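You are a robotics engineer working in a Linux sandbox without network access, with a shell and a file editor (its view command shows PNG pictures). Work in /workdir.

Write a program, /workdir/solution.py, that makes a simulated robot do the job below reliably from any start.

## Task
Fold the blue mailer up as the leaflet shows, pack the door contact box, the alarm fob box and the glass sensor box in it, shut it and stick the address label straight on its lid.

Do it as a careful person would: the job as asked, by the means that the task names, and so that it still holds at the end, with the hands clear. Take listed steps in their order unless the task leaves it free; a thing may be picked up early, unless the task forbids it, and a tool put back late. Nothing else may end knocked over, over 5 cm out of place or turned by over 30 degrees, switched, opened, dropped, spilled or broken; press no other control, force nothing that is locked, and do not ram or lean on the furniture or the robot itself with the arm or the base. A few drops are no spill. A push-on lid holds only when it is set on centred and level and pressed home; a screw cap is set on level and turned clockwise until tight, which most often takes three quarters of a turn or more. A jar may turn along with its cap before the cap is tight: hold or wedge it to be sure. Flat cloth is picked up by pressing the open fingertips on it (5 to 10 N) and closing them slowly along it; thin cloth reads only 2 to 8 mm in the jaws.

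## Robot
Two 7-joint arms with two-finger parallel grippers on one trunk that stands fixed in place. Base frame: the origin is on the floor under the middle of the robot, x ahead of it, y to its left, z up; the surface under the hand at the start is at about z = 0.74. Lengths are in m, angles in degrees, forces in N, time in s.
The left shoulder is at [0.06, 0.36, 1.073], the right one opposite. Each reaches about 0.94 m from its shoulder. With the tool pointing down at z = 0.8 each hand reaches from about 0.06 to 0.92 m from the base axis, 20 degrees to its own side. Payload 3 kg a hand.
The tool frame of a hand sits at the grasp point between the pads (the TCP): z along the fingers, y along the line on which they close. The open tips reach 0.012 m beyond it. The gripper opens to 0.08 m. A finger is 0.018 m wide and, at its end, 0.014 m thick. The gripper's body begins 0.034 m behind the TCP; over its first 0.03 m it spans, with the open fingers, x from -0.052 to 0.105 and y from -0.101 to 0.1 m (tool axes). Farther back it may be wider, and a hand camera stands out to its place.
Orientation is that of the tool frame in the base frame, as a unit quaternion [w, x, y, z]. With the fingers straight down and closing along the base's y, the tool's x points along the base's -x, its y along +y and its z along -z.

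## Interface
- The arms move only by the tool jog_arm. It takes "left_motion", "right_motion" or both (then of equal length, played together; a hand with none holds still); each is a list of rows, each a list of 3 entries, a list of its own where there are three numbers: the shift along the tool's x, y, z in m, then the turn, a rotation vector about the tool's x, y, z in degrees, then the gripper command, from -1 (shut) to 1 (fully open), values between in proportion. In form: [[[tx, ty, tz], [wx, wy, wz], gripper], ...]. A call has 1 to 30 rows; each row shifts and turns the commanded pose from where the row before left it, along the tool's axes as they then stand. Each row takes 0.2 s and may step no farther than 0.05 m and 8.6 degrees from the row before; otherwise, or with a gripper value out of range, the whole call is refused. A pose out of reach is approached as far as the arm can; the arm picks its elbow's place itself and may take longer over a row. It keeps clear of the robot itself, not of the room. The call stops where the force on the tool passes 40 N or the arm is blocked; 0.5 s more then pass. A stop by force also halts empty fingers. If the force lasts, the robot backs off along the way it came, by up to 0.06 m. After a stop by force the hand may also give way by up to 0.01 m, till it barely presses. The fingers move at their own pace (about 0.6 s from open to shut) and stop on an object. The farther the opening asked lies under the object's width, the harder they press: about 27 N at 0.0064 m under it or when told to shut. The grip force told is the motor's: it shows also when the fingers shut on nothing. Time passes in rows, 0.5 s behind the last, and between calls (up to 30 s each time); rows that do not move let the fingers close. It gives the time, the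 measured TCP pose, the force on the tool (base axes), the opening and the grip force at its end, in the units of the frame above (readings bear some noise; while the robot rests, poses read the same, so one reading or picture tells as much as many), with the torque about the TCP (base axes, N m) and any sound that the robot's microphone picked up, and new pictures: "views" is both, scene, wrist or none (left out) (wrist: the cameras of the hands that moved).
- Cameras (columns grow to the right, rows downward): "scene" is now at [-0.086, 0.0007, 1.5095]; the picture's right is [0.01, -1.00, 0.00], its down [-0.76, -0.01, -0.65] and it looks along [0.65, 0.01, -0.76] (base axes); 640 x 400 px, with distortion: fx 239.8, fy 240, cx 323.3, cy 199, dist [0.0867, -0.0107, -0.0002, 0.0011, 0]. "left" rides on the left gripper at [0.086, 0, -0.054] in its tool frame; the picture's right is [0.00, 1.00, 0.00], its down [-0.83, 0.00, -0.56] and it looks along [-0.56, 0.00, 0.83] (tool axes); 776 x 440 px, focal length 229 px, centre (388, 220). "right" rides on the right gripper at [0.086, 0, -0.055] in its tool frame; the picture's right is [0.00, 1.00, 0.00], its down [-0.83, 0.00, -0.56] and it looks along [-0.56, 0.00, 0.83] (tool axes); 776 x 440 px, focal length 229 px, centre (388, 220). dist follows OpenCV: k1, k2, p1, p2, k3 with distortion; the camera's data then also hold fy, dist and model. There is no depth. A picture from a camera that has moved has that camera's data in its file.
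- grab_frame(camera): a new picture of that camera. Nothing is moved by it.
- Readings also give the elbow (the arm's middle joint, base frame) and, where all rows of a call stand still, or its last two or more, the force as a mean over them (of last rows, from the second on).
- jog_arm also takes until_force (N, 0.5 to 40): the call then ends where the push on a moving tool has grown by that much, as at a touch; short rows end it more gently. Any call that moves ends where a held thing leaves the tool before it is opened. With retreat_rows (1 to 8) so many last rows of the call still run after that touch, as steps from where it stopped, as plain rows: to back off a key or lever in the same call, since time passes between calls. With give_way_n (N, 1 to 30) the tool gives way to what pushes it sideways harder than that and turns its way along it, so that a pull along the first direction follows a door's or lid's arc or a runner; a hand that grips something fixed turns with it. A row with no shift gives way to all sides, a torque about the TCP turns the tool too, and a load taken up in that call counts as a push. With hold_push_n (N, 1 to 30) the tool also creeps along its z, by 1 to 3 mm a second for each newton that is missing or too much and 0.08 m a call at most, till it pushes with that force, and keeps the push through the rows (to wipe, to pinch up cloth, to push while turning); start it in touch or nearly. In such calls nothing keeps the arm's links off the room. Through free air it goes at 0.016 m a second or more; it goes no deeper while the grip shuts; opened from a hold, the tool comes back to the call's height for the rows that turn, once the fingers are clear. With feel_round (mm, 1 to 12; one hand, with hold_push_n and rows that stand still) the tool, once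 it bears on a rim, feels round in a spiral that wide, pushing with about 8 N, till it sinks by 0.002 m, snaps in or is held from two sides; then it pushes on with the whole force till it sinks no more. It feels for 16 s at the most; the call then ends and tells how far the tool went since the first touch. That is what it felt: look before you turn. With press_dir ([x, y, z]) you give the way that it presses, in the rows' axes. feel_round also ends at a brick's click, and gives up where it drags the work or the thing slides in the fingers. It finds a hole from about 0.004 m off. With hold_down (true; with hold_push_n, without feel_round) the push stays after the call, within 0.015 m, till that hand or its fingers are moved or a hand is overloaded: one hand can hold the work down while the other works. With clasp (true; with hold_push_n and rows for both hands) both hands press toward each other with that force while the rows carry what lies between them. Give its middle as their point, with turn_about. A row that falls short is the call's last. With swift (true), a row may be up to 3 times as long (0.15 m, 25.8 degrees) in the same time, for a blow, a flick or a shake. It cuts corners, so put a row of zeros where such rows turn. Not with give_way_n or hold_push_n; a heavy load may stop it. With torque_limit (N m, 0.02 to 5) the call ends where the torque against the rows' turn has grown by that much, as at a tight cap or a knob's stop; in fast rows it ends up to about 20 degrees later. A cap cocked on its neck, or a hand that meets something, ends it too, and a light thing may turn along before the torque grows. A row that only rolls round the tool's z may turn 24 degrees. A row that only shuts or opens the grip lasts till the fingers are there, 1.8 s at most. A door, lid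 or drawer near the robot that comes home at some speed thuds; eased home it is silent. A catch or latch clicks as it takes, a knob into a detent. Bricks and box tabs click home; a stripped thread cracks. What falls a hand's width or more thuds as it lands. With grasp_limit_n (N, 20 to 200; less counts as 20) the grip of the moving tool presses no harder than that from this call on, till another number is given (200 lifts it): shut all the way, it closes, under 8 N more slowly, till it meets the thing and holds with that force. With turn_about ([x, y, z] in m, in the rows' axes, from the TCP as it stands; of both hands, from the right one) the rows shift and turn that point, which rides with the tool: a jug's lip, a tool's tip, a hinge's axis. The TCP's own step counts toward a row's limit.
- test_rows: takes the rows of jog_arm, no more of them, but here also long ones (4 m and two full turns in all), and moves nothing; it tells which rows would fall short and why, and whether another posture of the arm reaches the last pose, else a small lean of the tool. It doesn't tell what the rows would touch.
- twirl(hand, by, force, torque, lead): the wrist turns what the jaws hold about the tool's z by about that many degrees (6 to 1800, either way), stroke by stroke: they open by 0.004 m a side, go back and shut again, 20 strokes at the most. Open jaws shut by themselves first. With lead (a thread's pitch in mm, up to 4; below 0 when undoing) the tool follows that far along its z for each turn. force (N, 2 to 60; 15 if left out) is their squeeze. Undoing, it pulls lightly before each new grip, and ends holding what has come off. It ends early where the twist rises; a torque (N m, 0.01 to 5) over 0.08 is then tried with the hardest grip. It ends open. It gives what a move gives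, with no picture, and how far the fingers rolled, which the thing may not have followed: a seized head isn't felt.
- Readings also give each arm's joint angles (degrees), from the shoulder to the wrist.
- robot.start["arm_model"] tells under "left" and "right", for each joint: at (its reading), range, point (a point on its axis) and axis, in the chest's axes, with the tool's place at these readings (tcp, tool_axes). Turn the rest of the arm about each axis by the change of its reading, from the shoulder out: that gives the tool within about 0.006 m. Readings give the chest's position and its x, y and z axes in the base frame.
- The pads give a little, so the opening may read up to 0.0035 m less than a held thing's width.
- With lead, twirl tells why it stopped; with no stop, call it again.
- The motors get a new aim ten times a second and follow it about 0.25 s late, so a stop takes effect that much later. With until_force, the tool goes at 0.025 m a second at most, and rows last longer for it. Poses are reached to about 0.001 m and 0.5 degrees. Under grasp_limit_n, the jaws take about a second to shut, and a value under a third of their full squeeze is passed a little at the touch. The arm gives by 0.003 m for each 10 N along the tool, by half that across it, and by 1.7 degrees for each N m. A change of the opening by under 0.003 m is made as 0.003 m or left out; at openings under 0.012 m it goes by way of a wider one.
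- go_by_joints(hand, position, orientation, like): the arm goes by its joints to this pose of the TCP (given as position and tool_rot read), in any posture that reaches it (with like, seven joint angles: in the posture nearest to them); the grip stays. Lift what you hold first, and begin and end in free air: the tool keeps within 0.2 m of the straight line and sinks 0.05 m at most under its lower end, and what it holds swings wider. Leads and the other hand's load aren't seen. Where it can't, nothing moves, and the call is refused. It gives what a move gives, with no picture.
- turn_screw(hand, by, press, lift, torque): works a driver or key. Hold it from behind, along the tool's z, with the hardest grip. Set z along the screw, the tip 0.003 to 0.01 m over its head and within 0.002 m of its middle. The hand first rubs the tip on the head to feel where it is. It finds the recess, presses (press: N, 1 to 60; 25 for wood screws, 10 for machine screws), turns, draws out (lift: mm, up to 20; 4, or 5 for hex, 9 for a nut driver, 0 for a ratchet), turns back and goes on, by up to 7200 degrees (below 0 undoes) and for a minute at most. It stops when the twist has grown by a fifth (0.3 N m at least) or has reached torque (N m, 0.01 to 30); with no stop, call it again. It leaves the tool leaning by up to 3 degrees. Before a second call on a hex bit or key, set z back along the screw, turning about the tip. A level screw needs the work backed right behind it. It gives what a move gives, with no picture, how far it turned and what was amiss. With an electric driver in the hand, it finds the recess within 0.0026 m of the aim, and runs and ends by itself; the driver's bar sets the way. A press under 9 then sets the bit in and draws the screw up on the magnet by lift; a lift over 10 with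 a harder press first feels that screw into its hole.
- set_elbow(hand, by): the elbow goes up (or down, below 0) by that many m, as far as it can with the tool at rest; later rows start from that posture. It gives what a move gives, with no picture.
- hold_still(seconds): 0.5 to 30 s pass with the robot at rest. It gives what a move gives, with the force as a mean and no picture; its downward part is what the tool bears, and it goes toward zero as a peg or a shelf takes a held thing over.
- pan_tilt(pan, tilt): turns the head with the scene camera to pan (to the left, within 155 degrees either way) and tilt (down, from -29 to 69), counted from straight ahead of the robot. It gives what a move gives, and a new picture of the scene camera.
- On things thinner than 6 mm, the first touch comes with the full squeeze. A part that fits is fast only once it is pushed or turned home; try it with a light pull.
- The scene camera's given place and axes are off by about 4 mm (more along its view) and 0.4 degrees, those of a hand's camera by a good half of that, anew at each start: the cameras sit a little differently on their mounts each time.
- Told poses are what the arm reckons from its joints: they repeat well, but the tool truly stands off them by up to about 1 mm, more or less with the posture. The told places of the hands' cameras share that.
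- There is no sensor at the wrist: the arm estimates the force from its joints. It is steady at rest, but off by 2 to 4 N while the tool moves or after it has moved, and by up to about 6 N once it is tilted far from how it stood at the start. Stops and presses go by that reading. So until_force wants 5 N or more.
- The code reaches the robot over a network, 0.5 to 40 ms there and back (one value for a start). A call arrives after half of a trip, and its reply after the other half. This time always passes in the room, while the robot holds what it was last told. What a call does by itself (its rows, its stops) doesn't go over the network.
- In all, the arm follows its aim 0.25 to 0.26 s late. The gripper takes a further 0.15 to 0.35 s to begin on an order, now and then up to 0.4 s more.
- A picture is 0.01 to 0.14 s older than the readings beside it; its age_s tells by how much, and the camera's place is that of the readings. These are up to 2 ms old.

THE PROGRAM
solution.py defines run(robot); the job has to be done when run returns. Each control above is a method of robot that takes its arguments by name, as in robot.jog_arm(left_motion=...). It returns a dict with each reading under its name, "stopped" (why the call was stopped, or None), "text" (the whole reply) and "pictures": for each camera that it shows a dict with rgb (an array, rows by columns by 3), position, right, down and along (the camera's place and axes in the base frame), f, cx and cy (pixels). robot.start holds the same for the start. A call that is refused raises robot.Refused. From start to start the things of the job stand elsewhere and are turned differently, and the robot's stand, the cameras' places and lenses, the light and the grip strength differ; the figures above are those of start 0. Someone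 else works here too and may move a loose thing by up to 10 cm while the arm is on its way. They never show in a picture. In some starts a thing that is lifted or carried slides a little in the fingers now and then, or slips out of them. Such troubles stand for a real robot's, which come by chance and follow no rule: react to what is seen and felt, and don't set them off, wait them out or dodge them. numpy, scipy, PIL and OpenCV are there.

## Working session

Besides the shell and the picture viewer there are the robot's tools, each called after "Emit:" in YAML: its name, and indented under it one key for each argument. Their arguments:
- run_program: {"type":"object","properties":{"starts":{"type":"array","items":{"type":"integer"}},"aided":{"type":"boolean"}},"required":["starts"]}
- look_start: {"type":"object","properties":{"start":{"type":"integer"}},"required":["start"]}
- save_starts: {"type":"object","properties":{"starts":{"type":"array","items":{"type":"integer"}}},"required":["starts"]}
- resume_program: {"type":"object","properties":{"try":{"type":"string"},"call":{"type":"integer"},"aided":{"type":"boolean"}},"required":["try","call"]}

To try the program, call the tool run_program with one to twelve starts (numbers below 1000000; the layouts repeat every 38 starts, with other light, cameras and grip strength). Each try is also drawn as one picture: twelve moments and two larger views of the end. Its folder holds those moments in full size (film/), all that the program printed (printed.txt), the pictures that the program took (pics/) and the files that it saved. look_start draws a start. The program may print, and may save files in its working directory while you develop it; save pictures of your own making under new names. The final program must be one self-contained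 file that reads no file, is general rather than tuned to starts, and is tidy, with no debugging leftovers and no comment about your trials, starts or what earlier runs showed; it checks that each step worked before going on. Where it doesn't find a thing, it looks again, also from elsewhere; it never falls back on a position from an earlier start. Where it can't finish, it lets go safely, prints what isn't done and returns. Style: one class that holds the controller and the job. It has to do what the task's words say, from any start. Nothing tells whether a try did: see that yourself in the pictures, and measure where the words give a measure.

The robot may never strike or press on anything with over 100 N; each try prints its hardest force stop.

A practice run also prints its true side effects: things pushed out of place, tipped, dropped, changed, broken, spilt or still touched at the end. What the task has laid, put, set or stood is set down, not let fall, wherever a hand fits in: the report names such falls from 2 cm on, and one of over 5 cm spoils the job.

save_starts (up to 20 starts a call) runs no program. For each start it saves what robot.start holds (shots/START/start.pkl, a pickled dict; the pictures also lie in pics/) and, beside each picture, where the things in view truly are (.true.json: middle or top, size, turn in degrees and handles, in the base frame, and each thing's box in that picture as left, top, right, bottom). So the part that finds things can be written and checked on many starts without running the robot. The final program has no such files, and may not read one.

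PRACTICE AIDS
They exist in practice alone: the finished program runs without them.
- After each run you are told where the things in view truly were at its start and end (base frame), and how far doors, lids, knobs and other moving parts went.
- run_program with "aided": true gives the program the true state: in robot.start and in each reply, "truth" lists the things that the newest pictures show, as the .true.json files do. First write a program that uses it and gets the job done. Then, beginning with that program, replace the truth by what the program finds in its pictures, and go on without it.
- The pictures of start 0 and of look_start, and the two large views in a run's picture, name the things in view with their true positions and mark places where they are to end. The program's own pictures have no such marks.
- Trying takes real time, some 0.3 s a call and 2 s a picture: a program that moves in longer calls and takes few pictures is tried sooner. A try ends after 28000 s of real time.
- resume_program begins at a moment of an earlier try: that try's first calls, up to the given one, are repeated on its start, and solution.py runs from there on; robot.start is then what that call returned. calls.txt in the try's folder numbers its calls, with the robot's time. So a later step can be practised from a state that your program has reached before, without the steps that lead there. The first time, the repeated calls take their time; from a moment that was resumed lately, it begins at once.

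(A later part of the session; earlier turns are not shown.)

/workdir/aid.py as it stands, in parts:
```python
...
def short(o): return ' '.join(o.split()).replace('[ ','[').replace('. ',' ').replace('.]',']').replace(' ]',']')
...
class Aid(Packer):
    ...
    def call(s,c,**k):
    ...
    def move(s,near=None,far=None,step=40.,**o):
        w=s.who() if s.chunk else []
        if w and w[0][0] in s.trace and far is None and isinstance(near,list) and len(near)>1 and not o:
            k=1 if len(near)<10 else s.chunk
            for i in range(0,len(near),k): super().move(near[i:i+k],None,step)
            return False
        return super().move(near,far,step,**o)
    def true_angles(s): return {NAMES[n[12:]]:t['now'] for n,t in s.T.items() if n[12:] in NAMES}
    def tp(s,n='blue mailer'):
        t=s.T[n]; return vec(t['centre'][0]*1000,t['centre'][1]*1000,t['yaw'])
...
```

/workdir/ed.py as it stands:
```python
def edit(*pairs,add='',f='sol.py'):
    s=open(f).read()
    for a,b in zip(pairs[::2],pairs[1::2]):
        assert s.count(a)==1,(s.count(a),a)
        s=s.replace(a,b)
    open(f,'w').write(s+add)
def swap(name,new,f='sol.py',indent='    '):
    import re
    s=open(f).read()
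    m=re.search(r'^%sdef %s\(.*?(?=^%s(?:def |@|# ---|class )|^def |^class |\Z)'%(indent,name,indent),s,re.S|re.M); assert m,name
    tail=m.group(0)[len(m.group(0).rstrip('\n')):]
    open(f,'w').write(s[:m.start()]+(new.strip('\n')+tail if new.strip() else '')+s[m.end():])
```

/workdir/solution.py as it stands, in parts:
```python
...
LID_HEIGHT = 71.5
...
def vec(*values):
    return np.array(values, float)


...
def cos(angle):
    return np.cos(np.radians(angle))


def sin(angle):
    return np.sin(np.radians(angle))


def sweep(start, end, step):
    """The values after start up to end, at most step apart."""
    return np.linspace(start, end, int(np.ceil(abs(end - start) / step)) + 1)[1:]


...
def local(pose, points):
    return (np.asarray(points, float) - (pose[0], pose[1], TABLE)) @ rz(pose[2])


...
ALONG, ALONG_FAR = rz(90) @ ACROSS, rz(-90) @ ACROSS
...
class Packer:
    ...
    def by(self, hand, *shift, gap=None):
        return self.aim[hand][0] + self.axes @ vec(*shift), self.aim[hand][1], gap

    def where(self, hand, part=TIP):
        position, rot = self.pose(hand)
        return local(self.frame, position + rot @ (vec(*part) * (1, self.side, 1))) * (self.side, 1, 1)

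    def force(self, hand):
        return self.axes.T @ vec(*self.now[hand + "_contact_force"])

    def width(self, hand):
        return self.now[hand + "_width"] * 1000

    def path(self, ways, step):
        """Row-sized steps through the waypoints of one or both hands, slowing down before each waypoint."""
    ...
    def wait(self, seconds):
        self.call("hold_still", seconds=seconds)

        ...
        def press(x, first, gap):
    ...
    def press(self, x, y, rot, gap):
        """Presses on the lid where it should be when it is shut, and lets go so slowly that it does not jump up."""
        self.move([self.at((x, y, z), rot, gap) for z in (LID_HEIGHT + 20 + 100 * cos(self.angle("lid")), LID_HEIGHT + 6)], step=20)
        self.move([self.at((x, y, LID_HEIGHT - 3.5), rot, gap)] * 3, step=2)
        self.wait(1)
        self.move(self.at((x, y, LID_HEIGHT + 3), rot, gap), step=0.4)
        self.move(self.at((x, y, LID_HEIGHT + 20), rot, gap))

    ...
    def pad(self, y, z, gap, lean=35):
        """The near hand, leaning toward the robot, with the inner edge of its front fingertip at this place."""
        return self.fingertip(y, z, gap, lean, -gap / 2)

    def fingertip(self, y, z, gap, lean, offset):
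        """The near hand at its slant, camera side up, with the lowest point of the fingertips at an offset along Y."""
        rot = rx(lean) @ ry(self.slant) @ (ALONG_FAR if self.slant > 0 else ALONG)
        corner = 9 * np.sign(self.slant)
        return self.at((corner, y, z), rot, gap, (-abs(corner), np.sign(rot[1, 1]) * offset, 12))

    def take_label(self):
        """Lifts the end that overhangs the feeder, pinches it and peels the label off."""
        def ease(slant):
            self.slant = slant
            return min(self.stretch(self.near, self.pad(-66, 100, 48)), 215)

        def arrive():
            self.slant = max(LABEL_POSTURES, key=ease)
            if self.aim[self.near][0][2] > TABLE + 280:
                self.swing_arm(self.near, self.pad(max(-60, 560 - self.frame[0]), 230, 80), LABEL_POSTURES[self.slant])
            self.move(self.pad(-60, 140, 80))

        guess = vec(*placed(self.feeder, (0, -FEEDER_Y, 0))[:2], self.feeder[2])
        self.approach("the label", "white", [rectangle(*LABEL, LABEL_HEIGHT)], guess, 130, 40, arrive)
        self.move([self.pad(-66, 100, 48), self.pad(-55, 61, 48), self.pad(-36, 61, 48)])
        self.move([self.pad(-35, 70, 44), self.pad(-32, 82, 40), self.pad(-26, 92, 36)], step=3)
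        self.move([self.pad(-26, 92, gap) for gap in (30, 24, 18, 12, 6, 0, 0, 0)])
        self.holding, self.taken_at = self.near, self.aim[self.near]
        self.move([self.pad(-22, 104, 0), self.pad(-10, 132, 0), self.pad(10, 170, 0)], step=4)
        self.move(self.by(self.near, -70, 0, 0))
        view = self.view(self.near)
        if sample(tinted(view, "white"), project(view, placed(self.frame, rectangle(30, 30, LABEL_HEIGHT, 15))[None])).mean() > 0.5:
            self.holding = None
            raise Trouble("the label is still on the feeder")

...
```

```bash
cd /workdir; python3 - <<'E'
from ed import *
edit('''        self.move([self.pad(-26, 92, gap) for gap in (30, 24, 18, 12, 6, 0, 0, 0)])
        self.holding, self.taken_at = self.near, self.aim[self.near]
''','''        self.move([self.pad(-26, 92, gap) for gap in (32, 28, 24, 20, 16, 12, 8, 4, 4)])
        self.holding, self.taken_at = self.near, self.aim[self.near]
        self.move([self.pad(-26, 92, 0)] * 3, grasp_limit_n=20)
''')
E
cat > drv_lay.py <<'E'
import sys; sys.path.insert(0,'/workdir')
from aid import *
DEPTH,WAIT,Y0=6,1,40
class B(Aid):
    def restore(s): pass
    def n2(s,t):
        s.call('grab_frame',camera='left')
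        a=s.T['address label']; print(t,short(f"A{local(s.mailer,vec(*a['centre'])*1000).round(1)} {a['tilt']} yaw{a['yaw']-s.mailer[2]:.0f} f{s.force('right').round()} w{s.width('right'):.1f} g{s.now['right_grip_force']} lid{s.true_angles().get('lid')} z{s.where('right')[2]:.1f}"))
    def lay(self):
        def laying(slope):
            return self.pad(Y0 - 59.5 * cos(slope) - 20 * sin(35), LID_HEIGHT + 59.5 * sin(slope) + 20 * cos(35), 0)
        def heel(y, z, gap):
            return self.fingertip(y, z, gap, -10, gap / 2 + 14)
        self.move(far=self.by(self.far, -160, 0, 0))
        self.move(self.pad(0, 175, 0))
        self.move([laying(slope) for slope in [57, *sweep(57, 0, 4)]], step=5); self.n2('laid')
        self.holding = None
        y, z = self.where(self.near)[1:]
        self.move([self.pad(y, z, gap) for gap in (6, 12, 18, 24, 32, 40)]); self.n2('open')
        self.move([self.pad(y, z, 40, lean) for lean in sweep(35, -10, 4)]); self.n2('lean')
        self.move(heel(y + 53, LID_HEIGHT - 3.5, 40), step=1); self.n2('heel')
        self.move(heel(y + 53, LID_HEIGHT - DEPTH, 40), step=1); self.wait(WAIT); self.n2('heel2')
        for g in (50,60,70,80):
            self.move([heel(y + 53, LID_HEIGHT - DEPTH, gap) for gap in sweep(g-10, g, 3)]); self.n2('g%d'%g)
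        self.move([self.by(self.near, 0, -8, 8), self.by(self.near, 0, -20, 70)], step=10); self.n2('off')
def run(robot):
    b=B(robot)
    b.call('grab_frame',camera='left')
    b.mailer=vec(463,36.5,-90.6)
    if 'blue mailer' in b.T: b.mailer=b.tp()
    print(b.mailer)
    b.frame=vec(587,-363,-118.5)
    b.move([b.pad(-26,92,g) for g in (8,4,4)]); b.holding='right'
    t=b.now['clock']; b.move([b.pad(-26,92,0)]*3,grasp_limit_n=20); print(b.now['clock']-t,b.width('right'),b.now['right_grip_force'])
    b.move([b.pad(-22, 104, 0), b.pad(-10, 132, 0), b.pad(10, 170, 0)], step=4)
    b.move(b.by(b.near, -70, 0, 0)); b.frame=b.mailer
    b.lay()
E
cp drv_lay.py solution.py
```

```text
(no output)
```

Emit:
resume_program:
  try: "083_start1140"
  call: 445
  aided: true

```text
start 1140: the program ran to its end; ended at 1110 s after 28 calls; force stops 0; side effects: none; picture: runs/086_start1140/film.png
truly, at the start (base frame, m): blue mailer middle [0.537, -0.074, 0.741], turned -111.0 degrees; door contact box middle [0.494, 0.296, 0.753], turned -47.0 degrees; blue mailer inside top [0.54, -0.076, 0.743], turned -111.0 degrees; alarm fob box middle [0.549, 0.352, 0.752], turned -44.0 degrees; glass sensor box middle [0.603, 0.407, 0.753], turned -41.0 degrees; address label middle [0.587, -0.365, 0.815], turned -119.0 degrees; yellow pick tray middle [0.549, 0.352, 0.746], turned -44.0 degrees; label feeder middle [0.62, -0.383, 0.777], turned -119.0 degrees; blue mailer right back ear middle [0.581, -0.217, 0.741], turned to 0.0 degrees (shut 90.0, open 0.0); blue mailer right lid wing middle [0.671, -0.244, 0.741], turned to 0.0 degrees (shut 90.0, open 0.0); blue mailer back wall middle [0.625, -0.109, 0.741], turned to -0.0 degrees (shut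 90.0, open 0.0); blue mailer lid middle [0.711, -0.143, 0.741], turned to -0.0 degrees (shut 90.0, open 0.0); blue mailer right outer wall middle [0.489, -0.194, 0.741], turned to -0.0 degrees (shut 90.0, open 0.0); blue mailer left inner wall middle [0.612, 0.118, 0.741], turned to 0.0 degrees (shut 90.0, open 0.0); blue mailer right wall top middle [0.475, -0.23, 0.741], turned to 0.0 degrees (shut 90.0, open 0.0); blue mailer right inner wall middle [0.461, -0.266, 0.741], turned to 0.0 degrees (shut 90.0, open 0.0)
truly, at the end (base frame, m): blue mailer middle [0.466, 0.037, 0.741], turned -91.0 degrees; address label middle [0.461, 0.037, 0.812], turned -89.0 degrees; blue mailer lid middle [0.466, 0.037, 0.81], turned to 91.2 degrees (shut 90.0, open 0.0); blue mailer front wall middle [0.407, 0.037, 0.777], turned to 89.3 degrees (shut 90.0, open 0.0); blue mailer tuck flap middle [0.41, 0.037, 0.776], turned to 88.4 degrees (shut 90.0, open 0.0); blue mailer right wall top middle [0.465, -0.054, 0.813], turned to 79.4 degrees (shut 90.0, open 0.0); blue mailer left wall top middle [0.467, 0.127, 0.813], turned to 88.0 degrees (shut 90.0, open 0.0); blue mailer right lid wing middle [0.467, -0.045, 0.784], turned to 89.9 degrees (shut 90.0, open 0.0); blue mailer right front ear middle [0.432, -0.053, 0.776], turned to 89.5 degrees (shut 90.0, open 0.0); blue mailer right inner wall middle [0.465, -0.05, 0.779], turned to 99.9 degrees (shut 90.0, open 0.0); blue mailer left inner wall middle [0.467, 0.123, 0.778], turned to 91.4 degrees (shut 90.0, open 0.0); blue mailer left outer wall middle [0.467, 0.13, 0.777], turned to 89.6 degrees (shut 90.0, open 0.0); blue mailer right outer wall middle [0.465, -0.057, 0.777], turned to 89.7 degrees (shut 90.0, open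 0.0); blue mailer back wall middle [0.524, 0.036, 0.777], turned to 91.1 degrees (shut 90.0, open 0.0); yellow pick tray middle [0.549, 0.352, 0.746], turned -44.0 degrees
truly, parts that move: blue mailer right back ear turns from 90 (shut) to 0 (open) degrees: 0 at the start, 0 to 0 on the way, 0 at the end; blue mailer right lid wing turns from 90 (shut) to 0 (open) degrees: 0 at the start, 0 to 89.9 on the way, 89.9 at the end; blue mailer back wall turns from 90 (shut) to 0 (open) degrees: -0 at the start, -0 to 91.1 on the way, 91.1 at the end; blue mailer lid turns from 90 (shut) to 0 (open) degrees: -0 at the start, -0 to 91.5 on the way, 91.2 at the end; blue mailer right outer wall turns from 90 (shut) to 0 (open) degrees: -0 at the start, -0 to 89.7 on the way, 89.7 at the end; blue mailer left inner wall turns from 90 (shut) to 0 (open) degrees: 0 at the start, 0 to 91.4 on the way, 91.4 at the end; blue mailer right wall top turns from 90 (shut) to 0 (open) degrees: 0 at the start, 0 to 79.4 on the way, 79.4 at the end; blue mailer right inner wall turns from 90 (shut) to 0 (open) degrees: 0 at the start, 0 to 99.9 on the way, 99.9 at the end
[463.   36.5 -90.6]
1.099999999999909 0.3 31.0
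laid A[-0.5 2 85] 3 yaw2 f[0 -0 2] w0.3 g31.3 lid91.3 z88.3
open A[-0.5 1 85] 2 yaw2 f[-1 0 -1] w40.4 g0.0 lid91.0 z100.4
lean A[0.4 5 87] 2 yaw2 f[-3 0 0] w40.3 g0.1 lid91.2 z86.2
heel A[0.4 10 85] 2 yaw3 f[2 -3 10] w40.2 g0.1 lid91.5 z78.4
heel2 A[0.4 10 85] 2 yaw3 f[3 -4 15] w40.0 g0.1 lid91.5 z78.0
g50 A[-0.6 5 72] 2 yaw3 f[-1 1 11] w50.4 g0.1 lid91.4 z78.4
g60 A[-1.6 6 72] 2 yaw3 f[-1 3 13] w59.9 g0.6 lid91.2 z79.0
g70 A[-1.6 5 72] 2 yaw3 f[-4 4 11] w70.4 g1.0 lid91.2 z79.8
g80 A[-1.6 6 72] 2 yaw3 f[-3 4 11] w80.0 g0.0 lid91.2 z80.9
off A[-0.5 -2 72] 2 yaw2 f[-1 -0 0] w80.0 g0.1 lid91.2 z146.0
```

```bash
cd /workdir; cp sol_083.py solution.py
```

```text
(no output)
```

```bash
cd /workdir; python3 - <<'E'
from ed import *
edit('DEPTH,WAIT,Y0=6,1,40','DEPTH,WAIT,Y0=4.5,1,40',
'''        for g in (50,60,70,80):
            self.move([heel(y + 53, LID_HEIGHT - DEPTH, gap) for gap in sweep(g-10, g, 3)]); self.n2('g%d'%g)
        self.move([self.by(self.near, 0, -8, 8), self.by(self.near, 0, -20, 70)], step=10); self.n2('off')
''','''        self.move([heel(y + 53, LID_HEIGHT - DEPTH, gap) for gap in [*sweep(40, 80, 3), 80, 80]]); self.n2('g80')
        self.move(self.by(self.near, 0, 0, 10), step=2); self.n2('up')
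        self.move(self.by(self.near, 0, -20, 60), step=10); self.n2('off')
        for gap in (0, 32, 64):
            self.press(0, 0, ALONG, gap); self.n2('press')
''',"print(t,short(","print(t,s.err(s.mailer),short(",f='drv_lay.py')
E
cp drv_lay.py solution.py
```

```text
(no output)
```

Emit:
resume_program:
  try: "083_start1140"
  call: 445
  aided: true

```text
start 1140: the program ran to its end; ended at 1147 s after 42 calls; force stops 0; side effects: none; picture: runs/087_start1140/film.png
truly, at the start (base frame, m): blue mailer middle [0.537, -0.074, 0.741], turned -111.0 degrees; door contact box middle [0.494, 0.296, 0.753], turned -47.0 degrees; blue mailer inside top [0.54, -0.076, 0.743], turned -111.0 degrees; alarm fob box middle [0.549, 0.352, 0.752], turned -44.0 degrees; glass sensor box middle [0.603, 0.407, 0.753], turned -41.0 degrees; address label middle [0.587, -0.365, 0.815], turned -119.0 degrees; yellow pick tray middle [0.549, 0.352, 0.746], turned -44.0 degrees; label feeder middle [0.62, -0.383, 0.777], turned -119.0 degrees; blue mailer right back ear middle [0.581, -0.217, 0.741], turned to 0.0 degrees (shut 90.0, open 0.0); blue mailer right lid wing middle [0.671, -0.244, 0.741], turned to 0.0 degrees (shut 90.0, open 0.0); blue mailer back wall middle [0.625, -0.109, 0.741], turned to -0.0 degrees (shut 90.0, open 0.0); blue mailer lid middle [0.711, -0.143, 0.741], turned to -0.0 degrees (shut 90.0, open 0.0); blue mailer right outer wall middle [0.489, -0.194, 0.741], turned to -0.0 degrees (shut 90.0, open 0.0); blue mailer left inner wall middle [0.612, 0.118, 0.741], turned to 0.0 degrees (shut 90.0, open 0.0); blue mailer right wall top middle [0.475, -0.23, 0.741], turned to 0.0 degrees (shut 90.0, open 0.0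); blue mailer right inner wall middle [0.461, -0.266, 0.741], turned to 0.0 degrees (shut 90.0, open 0.0)
truly, at the end (base frame, m): blue mailer middle [0.464, 0.036, 0.741], turned -91.0 degrees; address label middle [0.459, 0.037, 0.812], turned -89.0 degrees; blue mailer lid middle [0.465, 0.036, 0.81], turned to 91.5 degrees (shut 90.0, open 0.0); blue mailer tuck flap middle [0.408, 0.037, 0.776], turned to 88.1 degrees (shut 90.0, open 0.0); blue mailer back wall middle [0.523, 0.035, 0.777], turned to 90.8 degrees (shut 90.0, open 0.0); blue mailer front wall middle [0.405, 0.037, 0.777], turned to 89.4 degrees (shut 90.0, open 0.0); blue mailer right wall top middle [0.462, -0.054, 0.813], turned to 79.4 degrees (shut 90.0, open 0.0); blue mailer left wall top middle [0.466, 0.126, 0.813], turned to 87.9 degrees (shut 90.0, open 0.0); blue mailer right lid wing middle [0.464, -0.046, 0.784], turned to 89.9 degrees (shut 90.0, open 0.0); blue mailer right inner wall middle [0.462, -0.05, 0.779], turned to 99.9 degrees (shut 90.0, open 0.0); blue mailer left inner wall middle [0.466, 0.122, 0.778], turned to 91.5 degrees (shut 90.0, open 0.0); blue mailer left outer wall middle [0.466, 0.13, 0.777], turned to 89.6 degrees (shut 90.0, open 0.0); blue mailer right outer wall middle [0.462, -0.057, 0.777], turned to 89.7 degrees (shut 90.0, open 0.0); yellow pick tray middle [0.549, 0.352, 0.746], turned -44.0 degrees
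truly, parts that move: blue mailer right back ear turns from 90 (shut) to 0 (open) degrees: 0 at the start, 0 to 0 on the way, 0 at the end; blue mailer right lid wing turns from 90 (shut) to 0 (open) degrees: 0 at the start, 0 to 89.9 on the way, 89.9 at the end; blue mailer back wall turns from 90 (shut) to 0 (open) degrees: -0 at the start, -0 to 91 on the way, 90.8 at the end; blue mailer lid turns from 90 (shut) to 0 (open) degrees: -0 at the start, -0 to 91.5 on the way, 91.5 at the end; blue mailer right outer wall turns from 90 (shut) to 0 (open) degrees: -0 at the start, -0 to 89.7 on the way, 89.7 at the end; blue mailer left inner wall turns from 90 (shut) to 0 (open) degrees: 0 at the start, 0 to 91.5 on the way, 91.5 at the end; blue mailer right wall top turns from 90 (shut) to 0 (open) degrees: 0 at the start, 0 to 79.4 on the way, 79.4 at the end; blue mailer right inner wall turns from 90 (shut) to 0 (open) degrees: 0 at the start, 0 to 99.9 on the way, 99.9 at the end
[463.   36.5 -90.6]
1.099999999999909 0.3 30.7
laid ? A[-1.5 1 85] 3 yaw2 f[-1 -1 2] w0.3 g30.6 lid91.3 z89.0
open ? A[-0.5 1 86] 3 yaw2 f[-0 -1 -1] w40.3 g0.1 lid91.3 z101.6
lean ? A[-1.5 4 85] 2 yaw2 f[-1 -0 0] w40.3 g0.1 lid91.3 z86.5
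heel ? A[-1.6 5 85] 2 yaw2 f[1 -4 12] w40.6 g1.4 lid91.5 z79.1
heel2 ? A[-1.6 5 85] 2 yaw2 f[2 -5 14] w40.7 g1.8 lid91.5 z79.0
g80 ? A[-1.5 -2 72] 2 yaw2 f[-3 3 10] w80.0 g0.0 lid91.2 z81.2
up ? A[-0.5 -4 72] 2 yaw2 f[-1 0 -1] w80.0 g0.0 lid91.2 z86.6
off ? A[-0.5 -4 72] 2 yaw2 f[-0 -1 -0] w80.0 g0.1 lid91.2 z147.4
press ? A[-0.5 -3 72] 2 yaw2 f[-1 0 -0] w0.0 g0.0 lid91.4 z92.1
press ? A[-0.5 -4 72] 2 yaw2 f[-1 -0 -1] w31.0 g0.1 lid91.3 z92.2
press ? A[-0.5 -4 72] 2 yaw2 f[-1 -1 -1] w63.0 g0.1 lid91.5 z92.6
```

```bash
cd /workdir; cp sol_083.py solution.py
```

```text
(no output)
```

```bash
cd /workdir; python3 - <<'E'
from ed import *
edit('''        self.move([self.by(self.near, 0, -8, 8), self.by(self.near, 0, -20, 70)], step=10)
''','''        self.move(self.by(self.near, 0, 0, 10), step=2)
        self.move(self.by(self.near, 0, -20, 60), step=10)
''')
E
diff sol.py sol_083.py; python3 sim.py 8 2>&1 | tail -3; cp sol.py solution.py; cp sol.py sol_088.py
```

```text
1263c1263
<         self.move([self.pad(-26, 92, gap) for gap in (32, 28, 24, 20, 16, 12, 8, 4, 4)])
---
>         self.move([self.pad(-26, 92, gap) for gap in (30, 24, 18, 12, 6, 0, 0, 0)])
1265d1264
<         self.move([self.pad(-26, 92, 0)] * 3, grasp_limit_n=20)
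1293,1294c1292
<         self.move(self.by(self.near, 0, 0, 10), step=2)
<         self.move(self.by(self.near, 0, -20, 60), step=10)
---
>         self.move([self.by(self.near, 0, -8, 8), self.by(self.near, 0, -20, 70)], step=10)
8 [431  38 -111] [413 17] [469 26] [464 143] 939s | raise_front+ arms 2_43:870; fold_earb+ arms 15_53:964; fold_earf+ arms 25_53:962
```

Emit:
run_program:
  starts: [1186,1187,1188,1189,1190,1191,1192,1193,1194,1195,1197,1178]

```text
start 1186: the program ran to its end; ended at 1149 s after 486 calls; force stops 0; side effects: none; picture: runs/088_start1186/film.png
truly, at the start (base frame, m): blue mailer middle [0.431, 0.038, 0.741], turned -111.0 degrees; door contact box middle [0.452, 0.527, 0.753], turned 178.0 degrees; blue mailer inside top [0.435, 0.037, 0.743], turned -111.0 degrees; alarm fob box middle [0.454, 0.449, 0.752], turned -179.0 degrees; glass sensor box middle [0.455, 0.371, 0.753], turned -176.0 degrees; address label middle [0.469, -0.342, 0.815], turned -61.0 degrees; blue mailer right back ear middle [0.476, -0.104, 0.741], turned to 0.0 degrees (shut 90.0, open 0.0); yellow pick tray middle [0.454, 0.449, 0.746], turned -179.0 degrees; blue mailer back wall middle [0.519, 0.004, 0.741], turned to -0.0 degrees (shut 90.0, open 0.0); blue mailer right outer wall middle [0.385, -0.082, 0.741], turned to -0.0 degrees (shut 90.0, open 0.0); blue mailer right lid wing middle [0.567, -0.13, 0.741], turned to 0.0 degrees (shut 90.0, open 0.0); blue mailer right wall top middle [0.371, -0.118, 0.741], turned to 0.0 degrees (shut 90.0, open 0.0); blue mailer lid middle [0.606, -0.029, 0.741], turned to -0.0 degrees (shut 90.0, open 0.0); blue mailer right inner wall middle [0.357, -0.154, 0.741], turned to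 0.0 degrees (shut 90.0, open 0.0); blue mailer left inner wall middle [0.505, 0.231, 0.741], turned to 0.0 degrees (shut 90.0, open 0.0); blue mailer right front ear middle [0.302, -0.037, 0.741], turned to -0.0 degrees (shut 90.0, open 0.0)
truly, at the end (base frame, m): address label middle [0.44, 0.159, 0.812], turned -96.0 degrees; blue mailer left wall top middle [0.455, 0.252, 0.812], turned to 93.1 degrees (shut 90.0, open 0.0); blue mailer right wall top middle [0.44, 0.073, 0.813], turned to 79.1 degrees (shut 90.0, open 0.0); blue mailer left lid wing middle [0.456, 0.245, 0.784], turned to 89.2 degrees (shut 90.0, open 0.0); blue mailer right lid wing middle [0.442, 0.08, 0.784], turned to 89.2 degrees (shut 90.0, open 0.0); blue mailer left outer wall middle [0.456, 0.256, 0.777], turned to 89.6 degrees (shut 90.0, open 0.0); blue mailer left inner wall middle [0.455, 0.249, 0.777], turned to 86.3 degrees (shut 90.0, open 0.0); blue mailer right outer wall middle [0.439, 0.069, 0.777], turned to 89.7 degrees (shut 90.0, open 0.0); blue mailer right inner wall middle [0.44, 0.077, 0.779], turned to 100.2 degrees (shut 90.0, open 0.0); blue mailer lid middle [0.448, 0.163, 0.81], turned to 91.5 degrees (shut 90.0, open 0.0); blue mailer front wall middle [0.388, 0.168, 0.777], turned to 89.4 degrees (shut 90.0, open 0.0); blue mailer back wall middle [0.506, 0.157, 0.777], turned to 90.8 degrees (shut 90.0, open 0.0); yellow pick tray middle [0.454, 0.449, 0.746], turned -179.0 degrees; label feeder middle [0.502, -0.324, 0.777], turned -61.0 degrees
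truly, parts that move: blue mailer right back ear turns from 90 (shut) to 0 (open) degrees: 0 at the start, -18.6 to 154.3 on the way, 89.5 at the end; blue mailer back wall turns from 90 (shut) to 0 (open) degrees: -0 at the start, -0 to 91.1 on the way, 90.8 at the end; blue mailer right outer wall turns from 90 (shut) to 0 (open) degrees: -0 at the start, -2.1 to 90.4 on the way, 89.7 at the end; blue mailer right lid wing turns from 90 (shut) to 0 (open) degrees: 0 at the start, 0 to 159.5 on the way, 89.2 at the end; blue mailer right wall top turns from 90 (shut) to 0 (open) degrees: 0 at the start, -0.2 to 91.9 on the way, 79.1 at the end; blue mailer lid turns from 90 (shut) to 0 (open) degrees: -0 at the start, -68.1 to 91.5 on the way, 91.5 at the end; blue mailer right inner wall turns from 90 (shut) to 0 (open) degrees: 0 at the start, 0 to 127.4 on the way, 100.2 at the end; blue mailer left inner wall turns from 90 (shut) to 0 (open) degrees: 0 at the start, 0 to 126.2 on the way, 86.3 at the end
Could not pack the glass sensor box at this try: the glass sensor box is not in the hand
The mailer is folded, packed, shut and labelled.

start 1187: the program ran to its end; ended at 1171 s after 478 calls; force stops 1, the hardest at 43 N; side effects: none; picture: runs/088_start1187/film.png
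truly, at the start (base frame, m): blue mailer middle [0.524, -0.081, 0.741], turned -115.0 degrees; door contact box middle [0.612, 0.285, 0.753], turned 89.0 degrees; blue mailer inside top [0.528, -0.083, 0.743], turned -115.0 degrees; alarm fob box middle [0.534, 0.282, 0.752], turned 92.0 degrees; glass sensor box middle [0.456, 0.279, 0.753], turned 95.0 degrees; address label middle [0.603, -0.429, 0.815], turned -65.0 degrees; blue mailer right outer wall middle [0.47, -0.198, 0.741], turned to -0.0 degrees (shut 90.0, open 0.0); blue mailer right wall top middle [0.454, -0.233, 0.741], turned to 0.0 degrees (shut 90.0, open 0.0); blue mailer right back ear middle [0.56, -0.226, 0.741], turned to 0.0 degrees (shut 90.0, open 0.0); blue mailer right inner wall middle [0.438, -0.268, 0.741], turned to 0.0 degrees (shut 90.0, open 0.0); blue mailer right front ear middle [0.391, -0.148, 0.741], turned to -0.0 degrees (shut 90.0, open 0.0); blue mailer back wall middle [0.61, -0.121, 0.741], turned to -0.0 degrees (shut 90.0, open 0.0); blue mailer right lid wing middle [0.649, -0.258, 0.741], turned to 0.0 degrees (shut 90.0, open 0.0); blue mailer front wall middle [0.439, -0.042, 0.741], turned to 0.0 degrees (shut 90.0, open 0.0); yellow pick tray middle [0.534, 0.282, 0.746], turned 92.0 degrees; blue mailer lid middle [0.694, -0.16, 0.741], turned to -0.0 degrees (shut 90.0, open 0.0)
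truly, at the end (base frame, m): address label middle [0.47, 0.078, 0.812], turned -91.0 degrees; blue mailer right wall top middle [0.471, -0.009, 0.813], turned to 79.1 degrees (shut 90.0, open 0.0); blue mailer left wall top middle [0.472, 0.171, 0.812], turned to 93.1 degrees (shut 90.0, open 0.0); blue mailer left lid wing middle [0.474, 0.163, 0.784], turned to 89.2 degrees (shut 90.0, open 0.0); blue mailer right lid wing middle [0.473, -0.002, 0.784], turned to 89.3 degrees (shut 90.0, open 0.0); blue mailer left outer wall middle [0.472, 0.174, 0.777], turned to 89.6 degrees (shut 90.0, open 0.0); blue mailer right outer wall middle [0.471, -0.013, 0.777], turned to 89.7 degrees (shut 90.0, open 0.0); blue mailer right inner wall middle [0.471, -0.006, 0.779], turned to 100.2 degrees (shut 90.0, open 0.0); blue mailer left inner wall middle [0.472, 0.167, 0.777], turned to 86.3 degrees (shut 90.0, open 0.0); blue mailer lid middle [0.472, 0.081, 0.81], turned to 91.4 degrees (shut 90.0, open 0.0); yellow pick tray middle [0.534, 0.282, 0.746], turned 92.0 degrees; blue mailer front wall middle [0.412, 0.081, 0.777], turned to 89.4 degrees (shut 90.0, open 0.0); blue mailer back wall middle [0.53, 0.08, 0.777], turned to 90.9 degrees (shut 90.0, open 0.0)
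truly, parts that move: blue mailer right outer wall turns from 90 (shut) to 0 (open) degrees: -0 at the start, -2.6 to 90.4 on the way, 89.7 at the end; blue mailer right wall top turns from 90 (shut) to 0 (open) degrees: 0 at the start, -0.2 to 91.7 on the way, 79.1 at the end; blue mailer right back ear turns from 90 (shut) to 0 (open) degrees: 0 at the start, -24.4 to 152.6 on the way, 89.5 at the end; blue mailer right inner wall turns from 90 (shut) to 0 (open) degrees: 0 at the start, 0 to 131.9 on the way, 100.2 at the end; blue mailer right front ear turns from 90 (shut) to 0 (open) degrees: -0 at the start, -29.6 to 151.6 on the way, 89.5 at the end; blue mailer back wall turns from 90 (shut) to 0 (open) degrees: -0 at the start, -0 to 91.1 on the way, 90.9 at the end; blue mailer right lid wing turns from 90 (shut) to 0 (open) degrees: 0 at the start, 0 to 159.3 on the way, 89.3 at the end; blue mailer front wall turns from 90 (shut) to 0 (open) degrees: 0 at the start, 0 to 147.7 on the way, 89.4 at the end
Could not fold the crease outer+ at this try: stopped in row 10 (right hand): the force on the tool passed its limit at 43 N (the readings are from after the stop); the commanded pose is now the measured one
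The mailer is folded, packed, shut and labelled.

start 1188: the program ran to its end; ended at 1114 s after 453 calls; force stops 1, the hardest at 40 N; side effects: none; picture: runs/088_start1188/film.png
truly, at the start (base frame, m): blue mailer middle [0.49, -0.038, 0.741], turned -74.0 degrees; door contact box middle [0.491, 0.461, 0.753], turned 166.0 degrees; blue mailer inside top [0.494, -0.037, 0.743], turned -74.0 degrees; alarm fob box middle [0.477, 0.384, 0.752], turned 170.0 degrees; glass sensor box middle [0.463, 0.307, 0.753], turned 173.0 degrees; address label middle [0.475, -0.381, 0.815], turned -94.0 degrees; blue mailer right back ear middle [0.612, -0.123, 0.741], turned to 0.0 degrees (shut 90.0, open 0.0); blue mailer right lid wing middle [0.7, -0.089, 0.741], turned to 0.0 degrees (shut 90.0, open 0.0); yellow pick tray middle [0.477, 0.384, 0.746], turned 170.0 degrees; blue mailer right wall top middle [0.537, -0.199, 0.741], turned to 0.0 degrees (shut 90.0, open 0.0); blue mailer right outer wall middle [0.526, -0.162, 0.741], turned to -0.0 degrees (shut 90.0, open 0.0); blue mailer right inner wall middle [0.548, -0.236, 0.741], turned to 0.0 degrees (shut 90.0, open 0.0); blue mailer back wall middle [0.581, -0.011, 0.741], turned to -0.0 degrees (shut 90.0, open 0.0); blue mailer lid middle [0.67, 0.015, 0.741], turned to -0.0 degrees (shut 90.0, open 0.0); blue mailer tuck flap middle [0.755, 0.04, 0.741], turned to -0.0 degrees (shut 90.0, open 0.0); blue mailer left inner wall middle [0.431, 0.16, 0.741], turned to 0.0 degrees (shut 90.0, open 0.0)
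truly, at the end (base frame, m): address label middle [0.461, 0.083, 0.812], turned -92.0 degrees; blue mailer left wall top middle [0.472, 0.174, 0.813], turned to 80.2 degrees (shut 90.0, open 0.0); blue mailer right wall top middle [0.471, -0.007, 0.813], turned to 79.1 degrees (shut 90.0, open 0.0); blue mailer left lid wing middle [0.474, 0.166, 0.784], turned to 89.2 degrees (shut 90.0, open 0.0); blue mailer right lid wing middle [0.473, 0.001, 0.784], turned to 89.2 degrees (shut 90.0, open 0.0); blue mailer left outer wall middle [0.472, 0.177, 0.777], turned to 89.7 degrees (shut 90.0, open 0.0); blue mailer left inner wall middle [0.472, 0.17, 0.779], turned to 99.2 degrees (shut 90.0, open 0.0); blue mailer right outer wall middle [0.471, -0.01, 0.777], turned to 89.7 degrees (shut 90.0, open 0.0); blue mailer right inner wall middle [0.471, -0.003, 0.779], turned to 100.3 degrees (shut 90.0, open 0.0); blue mailer lid middle [0.472, 0.083, 0.81], turned to 91.5 degrees (shut 90.0, open 0.0); blue mailer back wall middle [0.53, 0.083, 0.777], turned to 90.8 degrees (shut 90.0, open 0.0); blue mailer front wall middle [0.412, 0.084, 0.777], turned to 89.4 degrees (shut 90.0, open 0.0); yellow pick tray middle [0.478, 0.387, 0.746], turned 169.0 degrees; label feeder middle [0.513, -0.384, 0.777], turned -94.0 degrees
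truly, parts that move: blue mailer right back ear turns from 90 (shut) to 0 (open) degrees: 0 at the start, -27.8 to 157.7 on the way, 89.5 at the end; blue mailer right lid wing turns from 90 (shut) to 0 (open) degrees: 0 at the start, 0 to 156.3 on the way, 89.2 at the end; blue mailer right wall top turns from 90 (shut) to 0 (open) degrees: 0 at the start, -0.2 to 90.9 on the way, 79.1 at the end; blue mailer right outer wall turns from 90 (shut) to 0 (open) degrees: -0 at the start, -3.5 to 90.5 on the way, 89.7 at the end; blue mailer right inner wall turns from 90 (shut) to 0 (open) degrees: 0 at the start, 0 to 134.4 on the way, 100.3 at the end; blue mailer back wall turns from 90 (shut) to 0 (open) degrees: -0 at the start, -0 to 91.1 on the way, 90.8 at the end; blue mailer lid turns from 90 (shut) to 0 (open) degrees: -0 at the start, -68 to 91.5 on the way, 91.5 at the end; blue mailer tuck flap turns from 90 (shut) to 0 (open) degrees: -0 at the start, -0 to 119.6 on the way, 88.1 at the end
The mailer is folded, packed, shut and labelled.

start 1189: the program ran to its end; ended at 1105 s after 458 calls; force stops 1, the hardest at 40 N; side effects: none; picture: runs/088_start1189/film.png
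truly, at the start (base frame, m): blue mailer middle [0.558, -0.083, 0.741], turned -122.0 degrees; door contact box middle [0.723, 0.266, 0.753], turned 3.0 degrees; blue mailer inside top [0.561, -0.085, 0.743], turned -122.0 degrees; alarm fob box middle [0.714, 0.343, 0.752], turned 7.0 degrees; glass sensor box middle [0.705, 0.421, 0.753], turned 10.0 degrees; address label middle [0.581, -0.433, 0.815], turned -87.0 degrees; blue mailer right outer wall middle [0.49, -0.192, 0.741], turned to -0.0 degrees (shut 90.0, open 0.0); blue mailer right wall top middle [0.469, -0.225, 0.741], turned to -0.0 degrees (shut 90.0, open 0.0); blue mailer right front ear middle [0.417, -0.132, 0.741], turned to -0.0 degrees (shut 90.0, open 0.0); blue mailer right back ear middle [0.575, -0.231, 0.741], turned to 0.0 degrees (shut 90.0, open 0.0); blue mailer front wall middle [0.478, -0.033, 0.741], turned to 0.0 degrees (shut 90.0, open 0.0); blue mailer right inner wall middle [0.449, -0.257, 0.741], turned to 0.0 degrees (shut 90.0, open 0.0); blue mailer back wall middle [0.638, -0.133, 0.741], turned to -0.0 degrees (shut 90.0, open 0.0); blue mailer right lid wing middle [0.659, -0.274, 0.741], turned to 0.0 degrees (shut 90.0, open 0.0); blue mailer left outer wall middle [0.626, 0.027, 0.741], turned to -0.0 degrees (shut 90.0, open 0.0); blue mailer left front ear middle [0.54, 0.065, 0.741], turned to -0.0 degrees (shut 90.0, open 0.0)
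truly, at the end (base frame, m): address label middle [0.501, 0.068, 0.812], turned -92.0 degrees; blue mailer left wall top middle [0.51, 0.159, 0.812], turned to 93.1 degrees (shut 90.0, open 0.0); blue mailer right wall top middle [0.508, -0.021, 0.813], turned to 79.1 degrees (shut 90.0, open 0.0); blue mailer left lid wing middle [0.511, 0.151, 0.784], turned to 89.2 degrees (shut 90.0, open 0.0); blue mailer right lid wing middle [0.51, -0.014, 0.784], turned to 89.2 degrees (shut 90.0, open 0.0); blue mailer left outer wall middle [0.51, 0.162, 0.777], turned to 89.6 degrees (shut 90.0, open 0.0); blue mailer right outer wall middle [0.508, -0.025, 0.777], turned to 89.7 degrees (shut 90.0, open 0.0); blue mailer right inner wall middle [0.508, -0.018, 0.779], turned to 100.2 degrees (shut 90.0, open 0.0); blue mailer left inner wall middle [0.51, 0.155, 0.777], turned to 86.3 degrees (shut 90.0, open 0.0); blue mailer lid middle [0.51, 0.069, 0.81], turned to 91.5 degrees (shut 90.0, open 0.0); blue mailer back wall middle [0.568, 0.068, 0.777], turned to 90.8 degrees (shut 90.0, open 0.0); blue mailer front wall middle [0.45, 0.069, 0.777], turned to 89.4 degrees (shut 90.0, open 0.0); yellow pick tray middle [0.714, 0.343, 0.746], turned 7.0 degrees
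truly, parts that move: blue mailer right outer wall turns from 90 (shut) to 0 (open) degrees: -0 at the start, -2.6 to 90.4 on the way, 89.7 at the end; blue mailer right wall top turns from 90 (shut) to 0 (open) degrees: -0 at the start, -0.2 to 92 on the way, 79.1 at the end; blue mailer right front ear turns from 90 (shut) to 0 (open) degrees: -0 at the start, -28.6 to 150 on the way, 89.5 at the end; blue mailer right back ear turns from 90 (shut) to 0 (open) degrees: 0 at the start, -24.6 to 151.7 on the way, 89.5 at the end; blue mailer front wall turns from 90 (shut) to 0 (open) degrees: 0 at the start, 0 to 147.4 on the way, 89.4 at the end; blue mailer right inner wall turns from 90 (shut) to 0 (open) degrees: 0 at the start, 0 to 129.2 on the way, 100.2 at the end; blue mailer back wall turns from 90 (shut) to 0 (open) degrees: -0 at the start, -0 to 91.1 on the way, 90.8 at the end; blue mailer right lid wing turns from 90 (shut) to 0 (open) degrees: 0 at the start, 0 to 157.2 on the way, 89.2 at the end
Could not pack the glass sensor box at this try: the glass sensor box is not in the hand
The mailer is folded, packed, shut and labelled.

start 1190: the program ran to its end; ended at 1139 s after 469 calls; force stops 0; side effects: none; picture: runs/088_start1190/film.png
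truly, at the start (base frame, m): blue mailer middle [0.468, -0.073, 0.741], turned -90.0 degrees; door contact box middle [0.514, 0.309, 0.753], turned 4.0 degrees; blue mailer inside top [0.472, -0.073, 0.743], turned -90.0 degrees; alarm fob box middle [0.505, 0.387, 0.752], turned 7.0 degrees; glass sensor box middle [0.496, 0.464, 0.753], turned 10.0 degrees; address label middle [0.395, -0.405, 0.815], turned -70.0 degrees; blue mailer back wall middle [0.563, -0.074, 0.741], turned to -0.0 degrees (shut 90.0, open 0.0); yellow pick tray middle [0.505, 0.387, 0.746], turned 7.0 degrees; blue mailer front wall middle [0.374, -0.073, 0.741], turned to 0.0 degrees (shut 90.0, open 0.0); blue mailer left outer wall middle [0.468, 0.056, 0.741], turned to -0.0 degrees (shut 90.0, open 0.0); blue mailer right outer wall middle [0.468, -0.202, 0.741], turned to -0.0 degrees (shut 90.0, open 0.0); blue mailer left back ear middle [0.562, 0.043, 0.741], turned to 0.0 degrees (shut 90.0, open 0.0); blue mailer right back ear middle [0.561, -0.19, 0.741], turned to 0.0 degrees (shut 90.0, open 0.0); blue mailer left front ear middle [0.375, 0.043, 0.741], turned to -0.0 degrees (shut 90.0, open 0.0); blue mailer right front ear middle [0.375, -0.19, 0.741], turned to -0.0 degrees (shut 90.0, open 0.0); blue mailer left wall top middle [0.469, 0.094, 0.741], turned to 0.0 degrees (shut 90.0, open 0.0)
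truly, at the end (base frame, m): address label middle [0.469, 0.084, 0.812], turned -92.0 degrees; blue mailer left wall top middle [0.475, 0.175, 0.813], turned to 90.1 degrees (shut 90.0, open 0.0); blue mailer right wall top middle [0.474, -0.006, 0.813], turned to 79.1 degrees (shut 90.0, open 0.0); blue mailer left lid wing middle [0.477, 0.167, 0.784], turned to 89.2 degrees (shut 90.0, open 0.0); blue mailer right lid wing middle [0.476, 0.002, 0.784], turned to 89.2 degrees (shut 90.0, open 0.0); blue mailer left outer wall middle [0.475, 0.178, 0.777], turned to 89.6 degrees (shut 90.0, open 0.0); blue mailer right outer wall middle [0.474, -0.009, 0.777], turned to 89.7 degrees (shut 90.0, open 0.0); blue mailer right inner wall middle [0.474, -0.002, 0.779], turned to 100.2 degrees (shut 90.0, open 0.0); blue mailer left inner wall middle [0.475, 0.171, 0.778], turned to 89.3 degrees (shut 90.0, open 0.0); blue mailer lid middle [0.475, 0.085, 0.81], turned to 91.5 degrees (shut 90.0, open 0.0); blue mailer back wall middle [0.533, 0.084, 0.777], turned to 90.8 degrees (shut 90.0, open 0.0); blue mailer front wall middle [0.415, 0.085, 0.777], turned to 89.4 degrees (shut 90.0, open 0.0); yellow pick tray middle [0.505, 0.387, 0.746], turned 7.0 degrees; label feeder middle [0.43, -0.391, 0.777], turned -70.0 degrees
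truly, parts that move: blue mailer back wall turns from 90 (shut) to 0 (open) degrees: -0 at the start, -0 to 91.1 on the way, 90.8 at the end; blue mailer front wall turns from 90 (shut) to 0 (open) degrees: 0 at the start, 0 to 146.7 on the way, 89.4 at the end; blue mailer left outer wall turns from 90 (shut) to 0 (open) degrees: -0 at the start, -0.2 to 90.8 on the way, 89.6 at the end; blue mailer right outer wall turns from 90 (shut) to 0 (open) degrees: -0 at the start, -1.4 to 90.5 on the way, 89.7 at the end; blue mailer left back ear turns from 90 (shut) to 0 (open) degrees: 0 at the start, -21.6 to 153.8 on the way, 89.5 at the end; blue mailer right back ear turns from 90 (shut) to 0 (open) degrees: 0 at the start, -21.6 to 152.1 on the way, 89.5 at the end; blue mailer left front ear turns from 90 (shut) to 0 (open) degrees: -0 at the start, -27.9 to 161.7 on the way, 89.5 at the end; blue mailer right front ear turns from 90 (shut) to 0 (open) degrees: -0 at the start, -27.9 to 153.6 on the way, 89.5 at the end
The mailer is folded, packed, shut and labelled.

start 1191: the program ran to its end; ended at 1055 s after 432 calls; force stops 0; side effects: none; picture: runs/088_start1191/film.png
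truly, at the start (base frame, m): blue mailer middle [0.466, -0.038, 0.741], turned -96.0 degrees; door contact box middle [0.523, 0.457, 0.753], turned 162.0 degrees; blue mailer inside top [0.47, -0.038, 0.743], turned -96.0 degrees; alarm fob box middle [0.502, 0.381, 0.752], turned 165.0 degrees; glass sensor box middle [0.481, 0.306, 0.753], turned 168.0 degrees; address label middle [0.483, -0.368, 0.815], turned -89.0 degrees; yellow pick tray middle [0.502, 0.381, 0.746], turned 165.0 degrees; blue mailer right lid wing middle [0.641, -0.166, 0.741], turned to 0.0 degrees (shut 90.0, open 0.0); blue mailer right back ear middle [0.546, -0.164, 0.741], turned to 0.0 degrees (shut 90.0, open 0.0); blue mailer lid middle [0.653, -0.058, 0.741], turned to -0.0 degrees (shut 90.0, open 0.0); blue mailer tuck flap middle [0.741, -0.068, 0.741], turned to -0.0 degrees (shut 90.0, open 0.0); blue mailer back wall middle [0.561, -0.048, 0.741], turned to -0.0 degrees (shut 90.0, open 0.0); label feeder middle [0.521, -0.368, 0.777], turned -89.0 degrees; blue mailer right outer wall middle [0.452, -0.166, 0.741], turned to -0.0 degrees (shut 90.0, open 0.0); blue mailer right wall top middle [0.448, -0.205, 0.741], turned to 0.0 degrees (shut 90.0, open 0.0); blue mailer right inner wall middle [0.444, -0.243, 0.741], turned to 0.0 degrees (shut 90.0, open 0.0)
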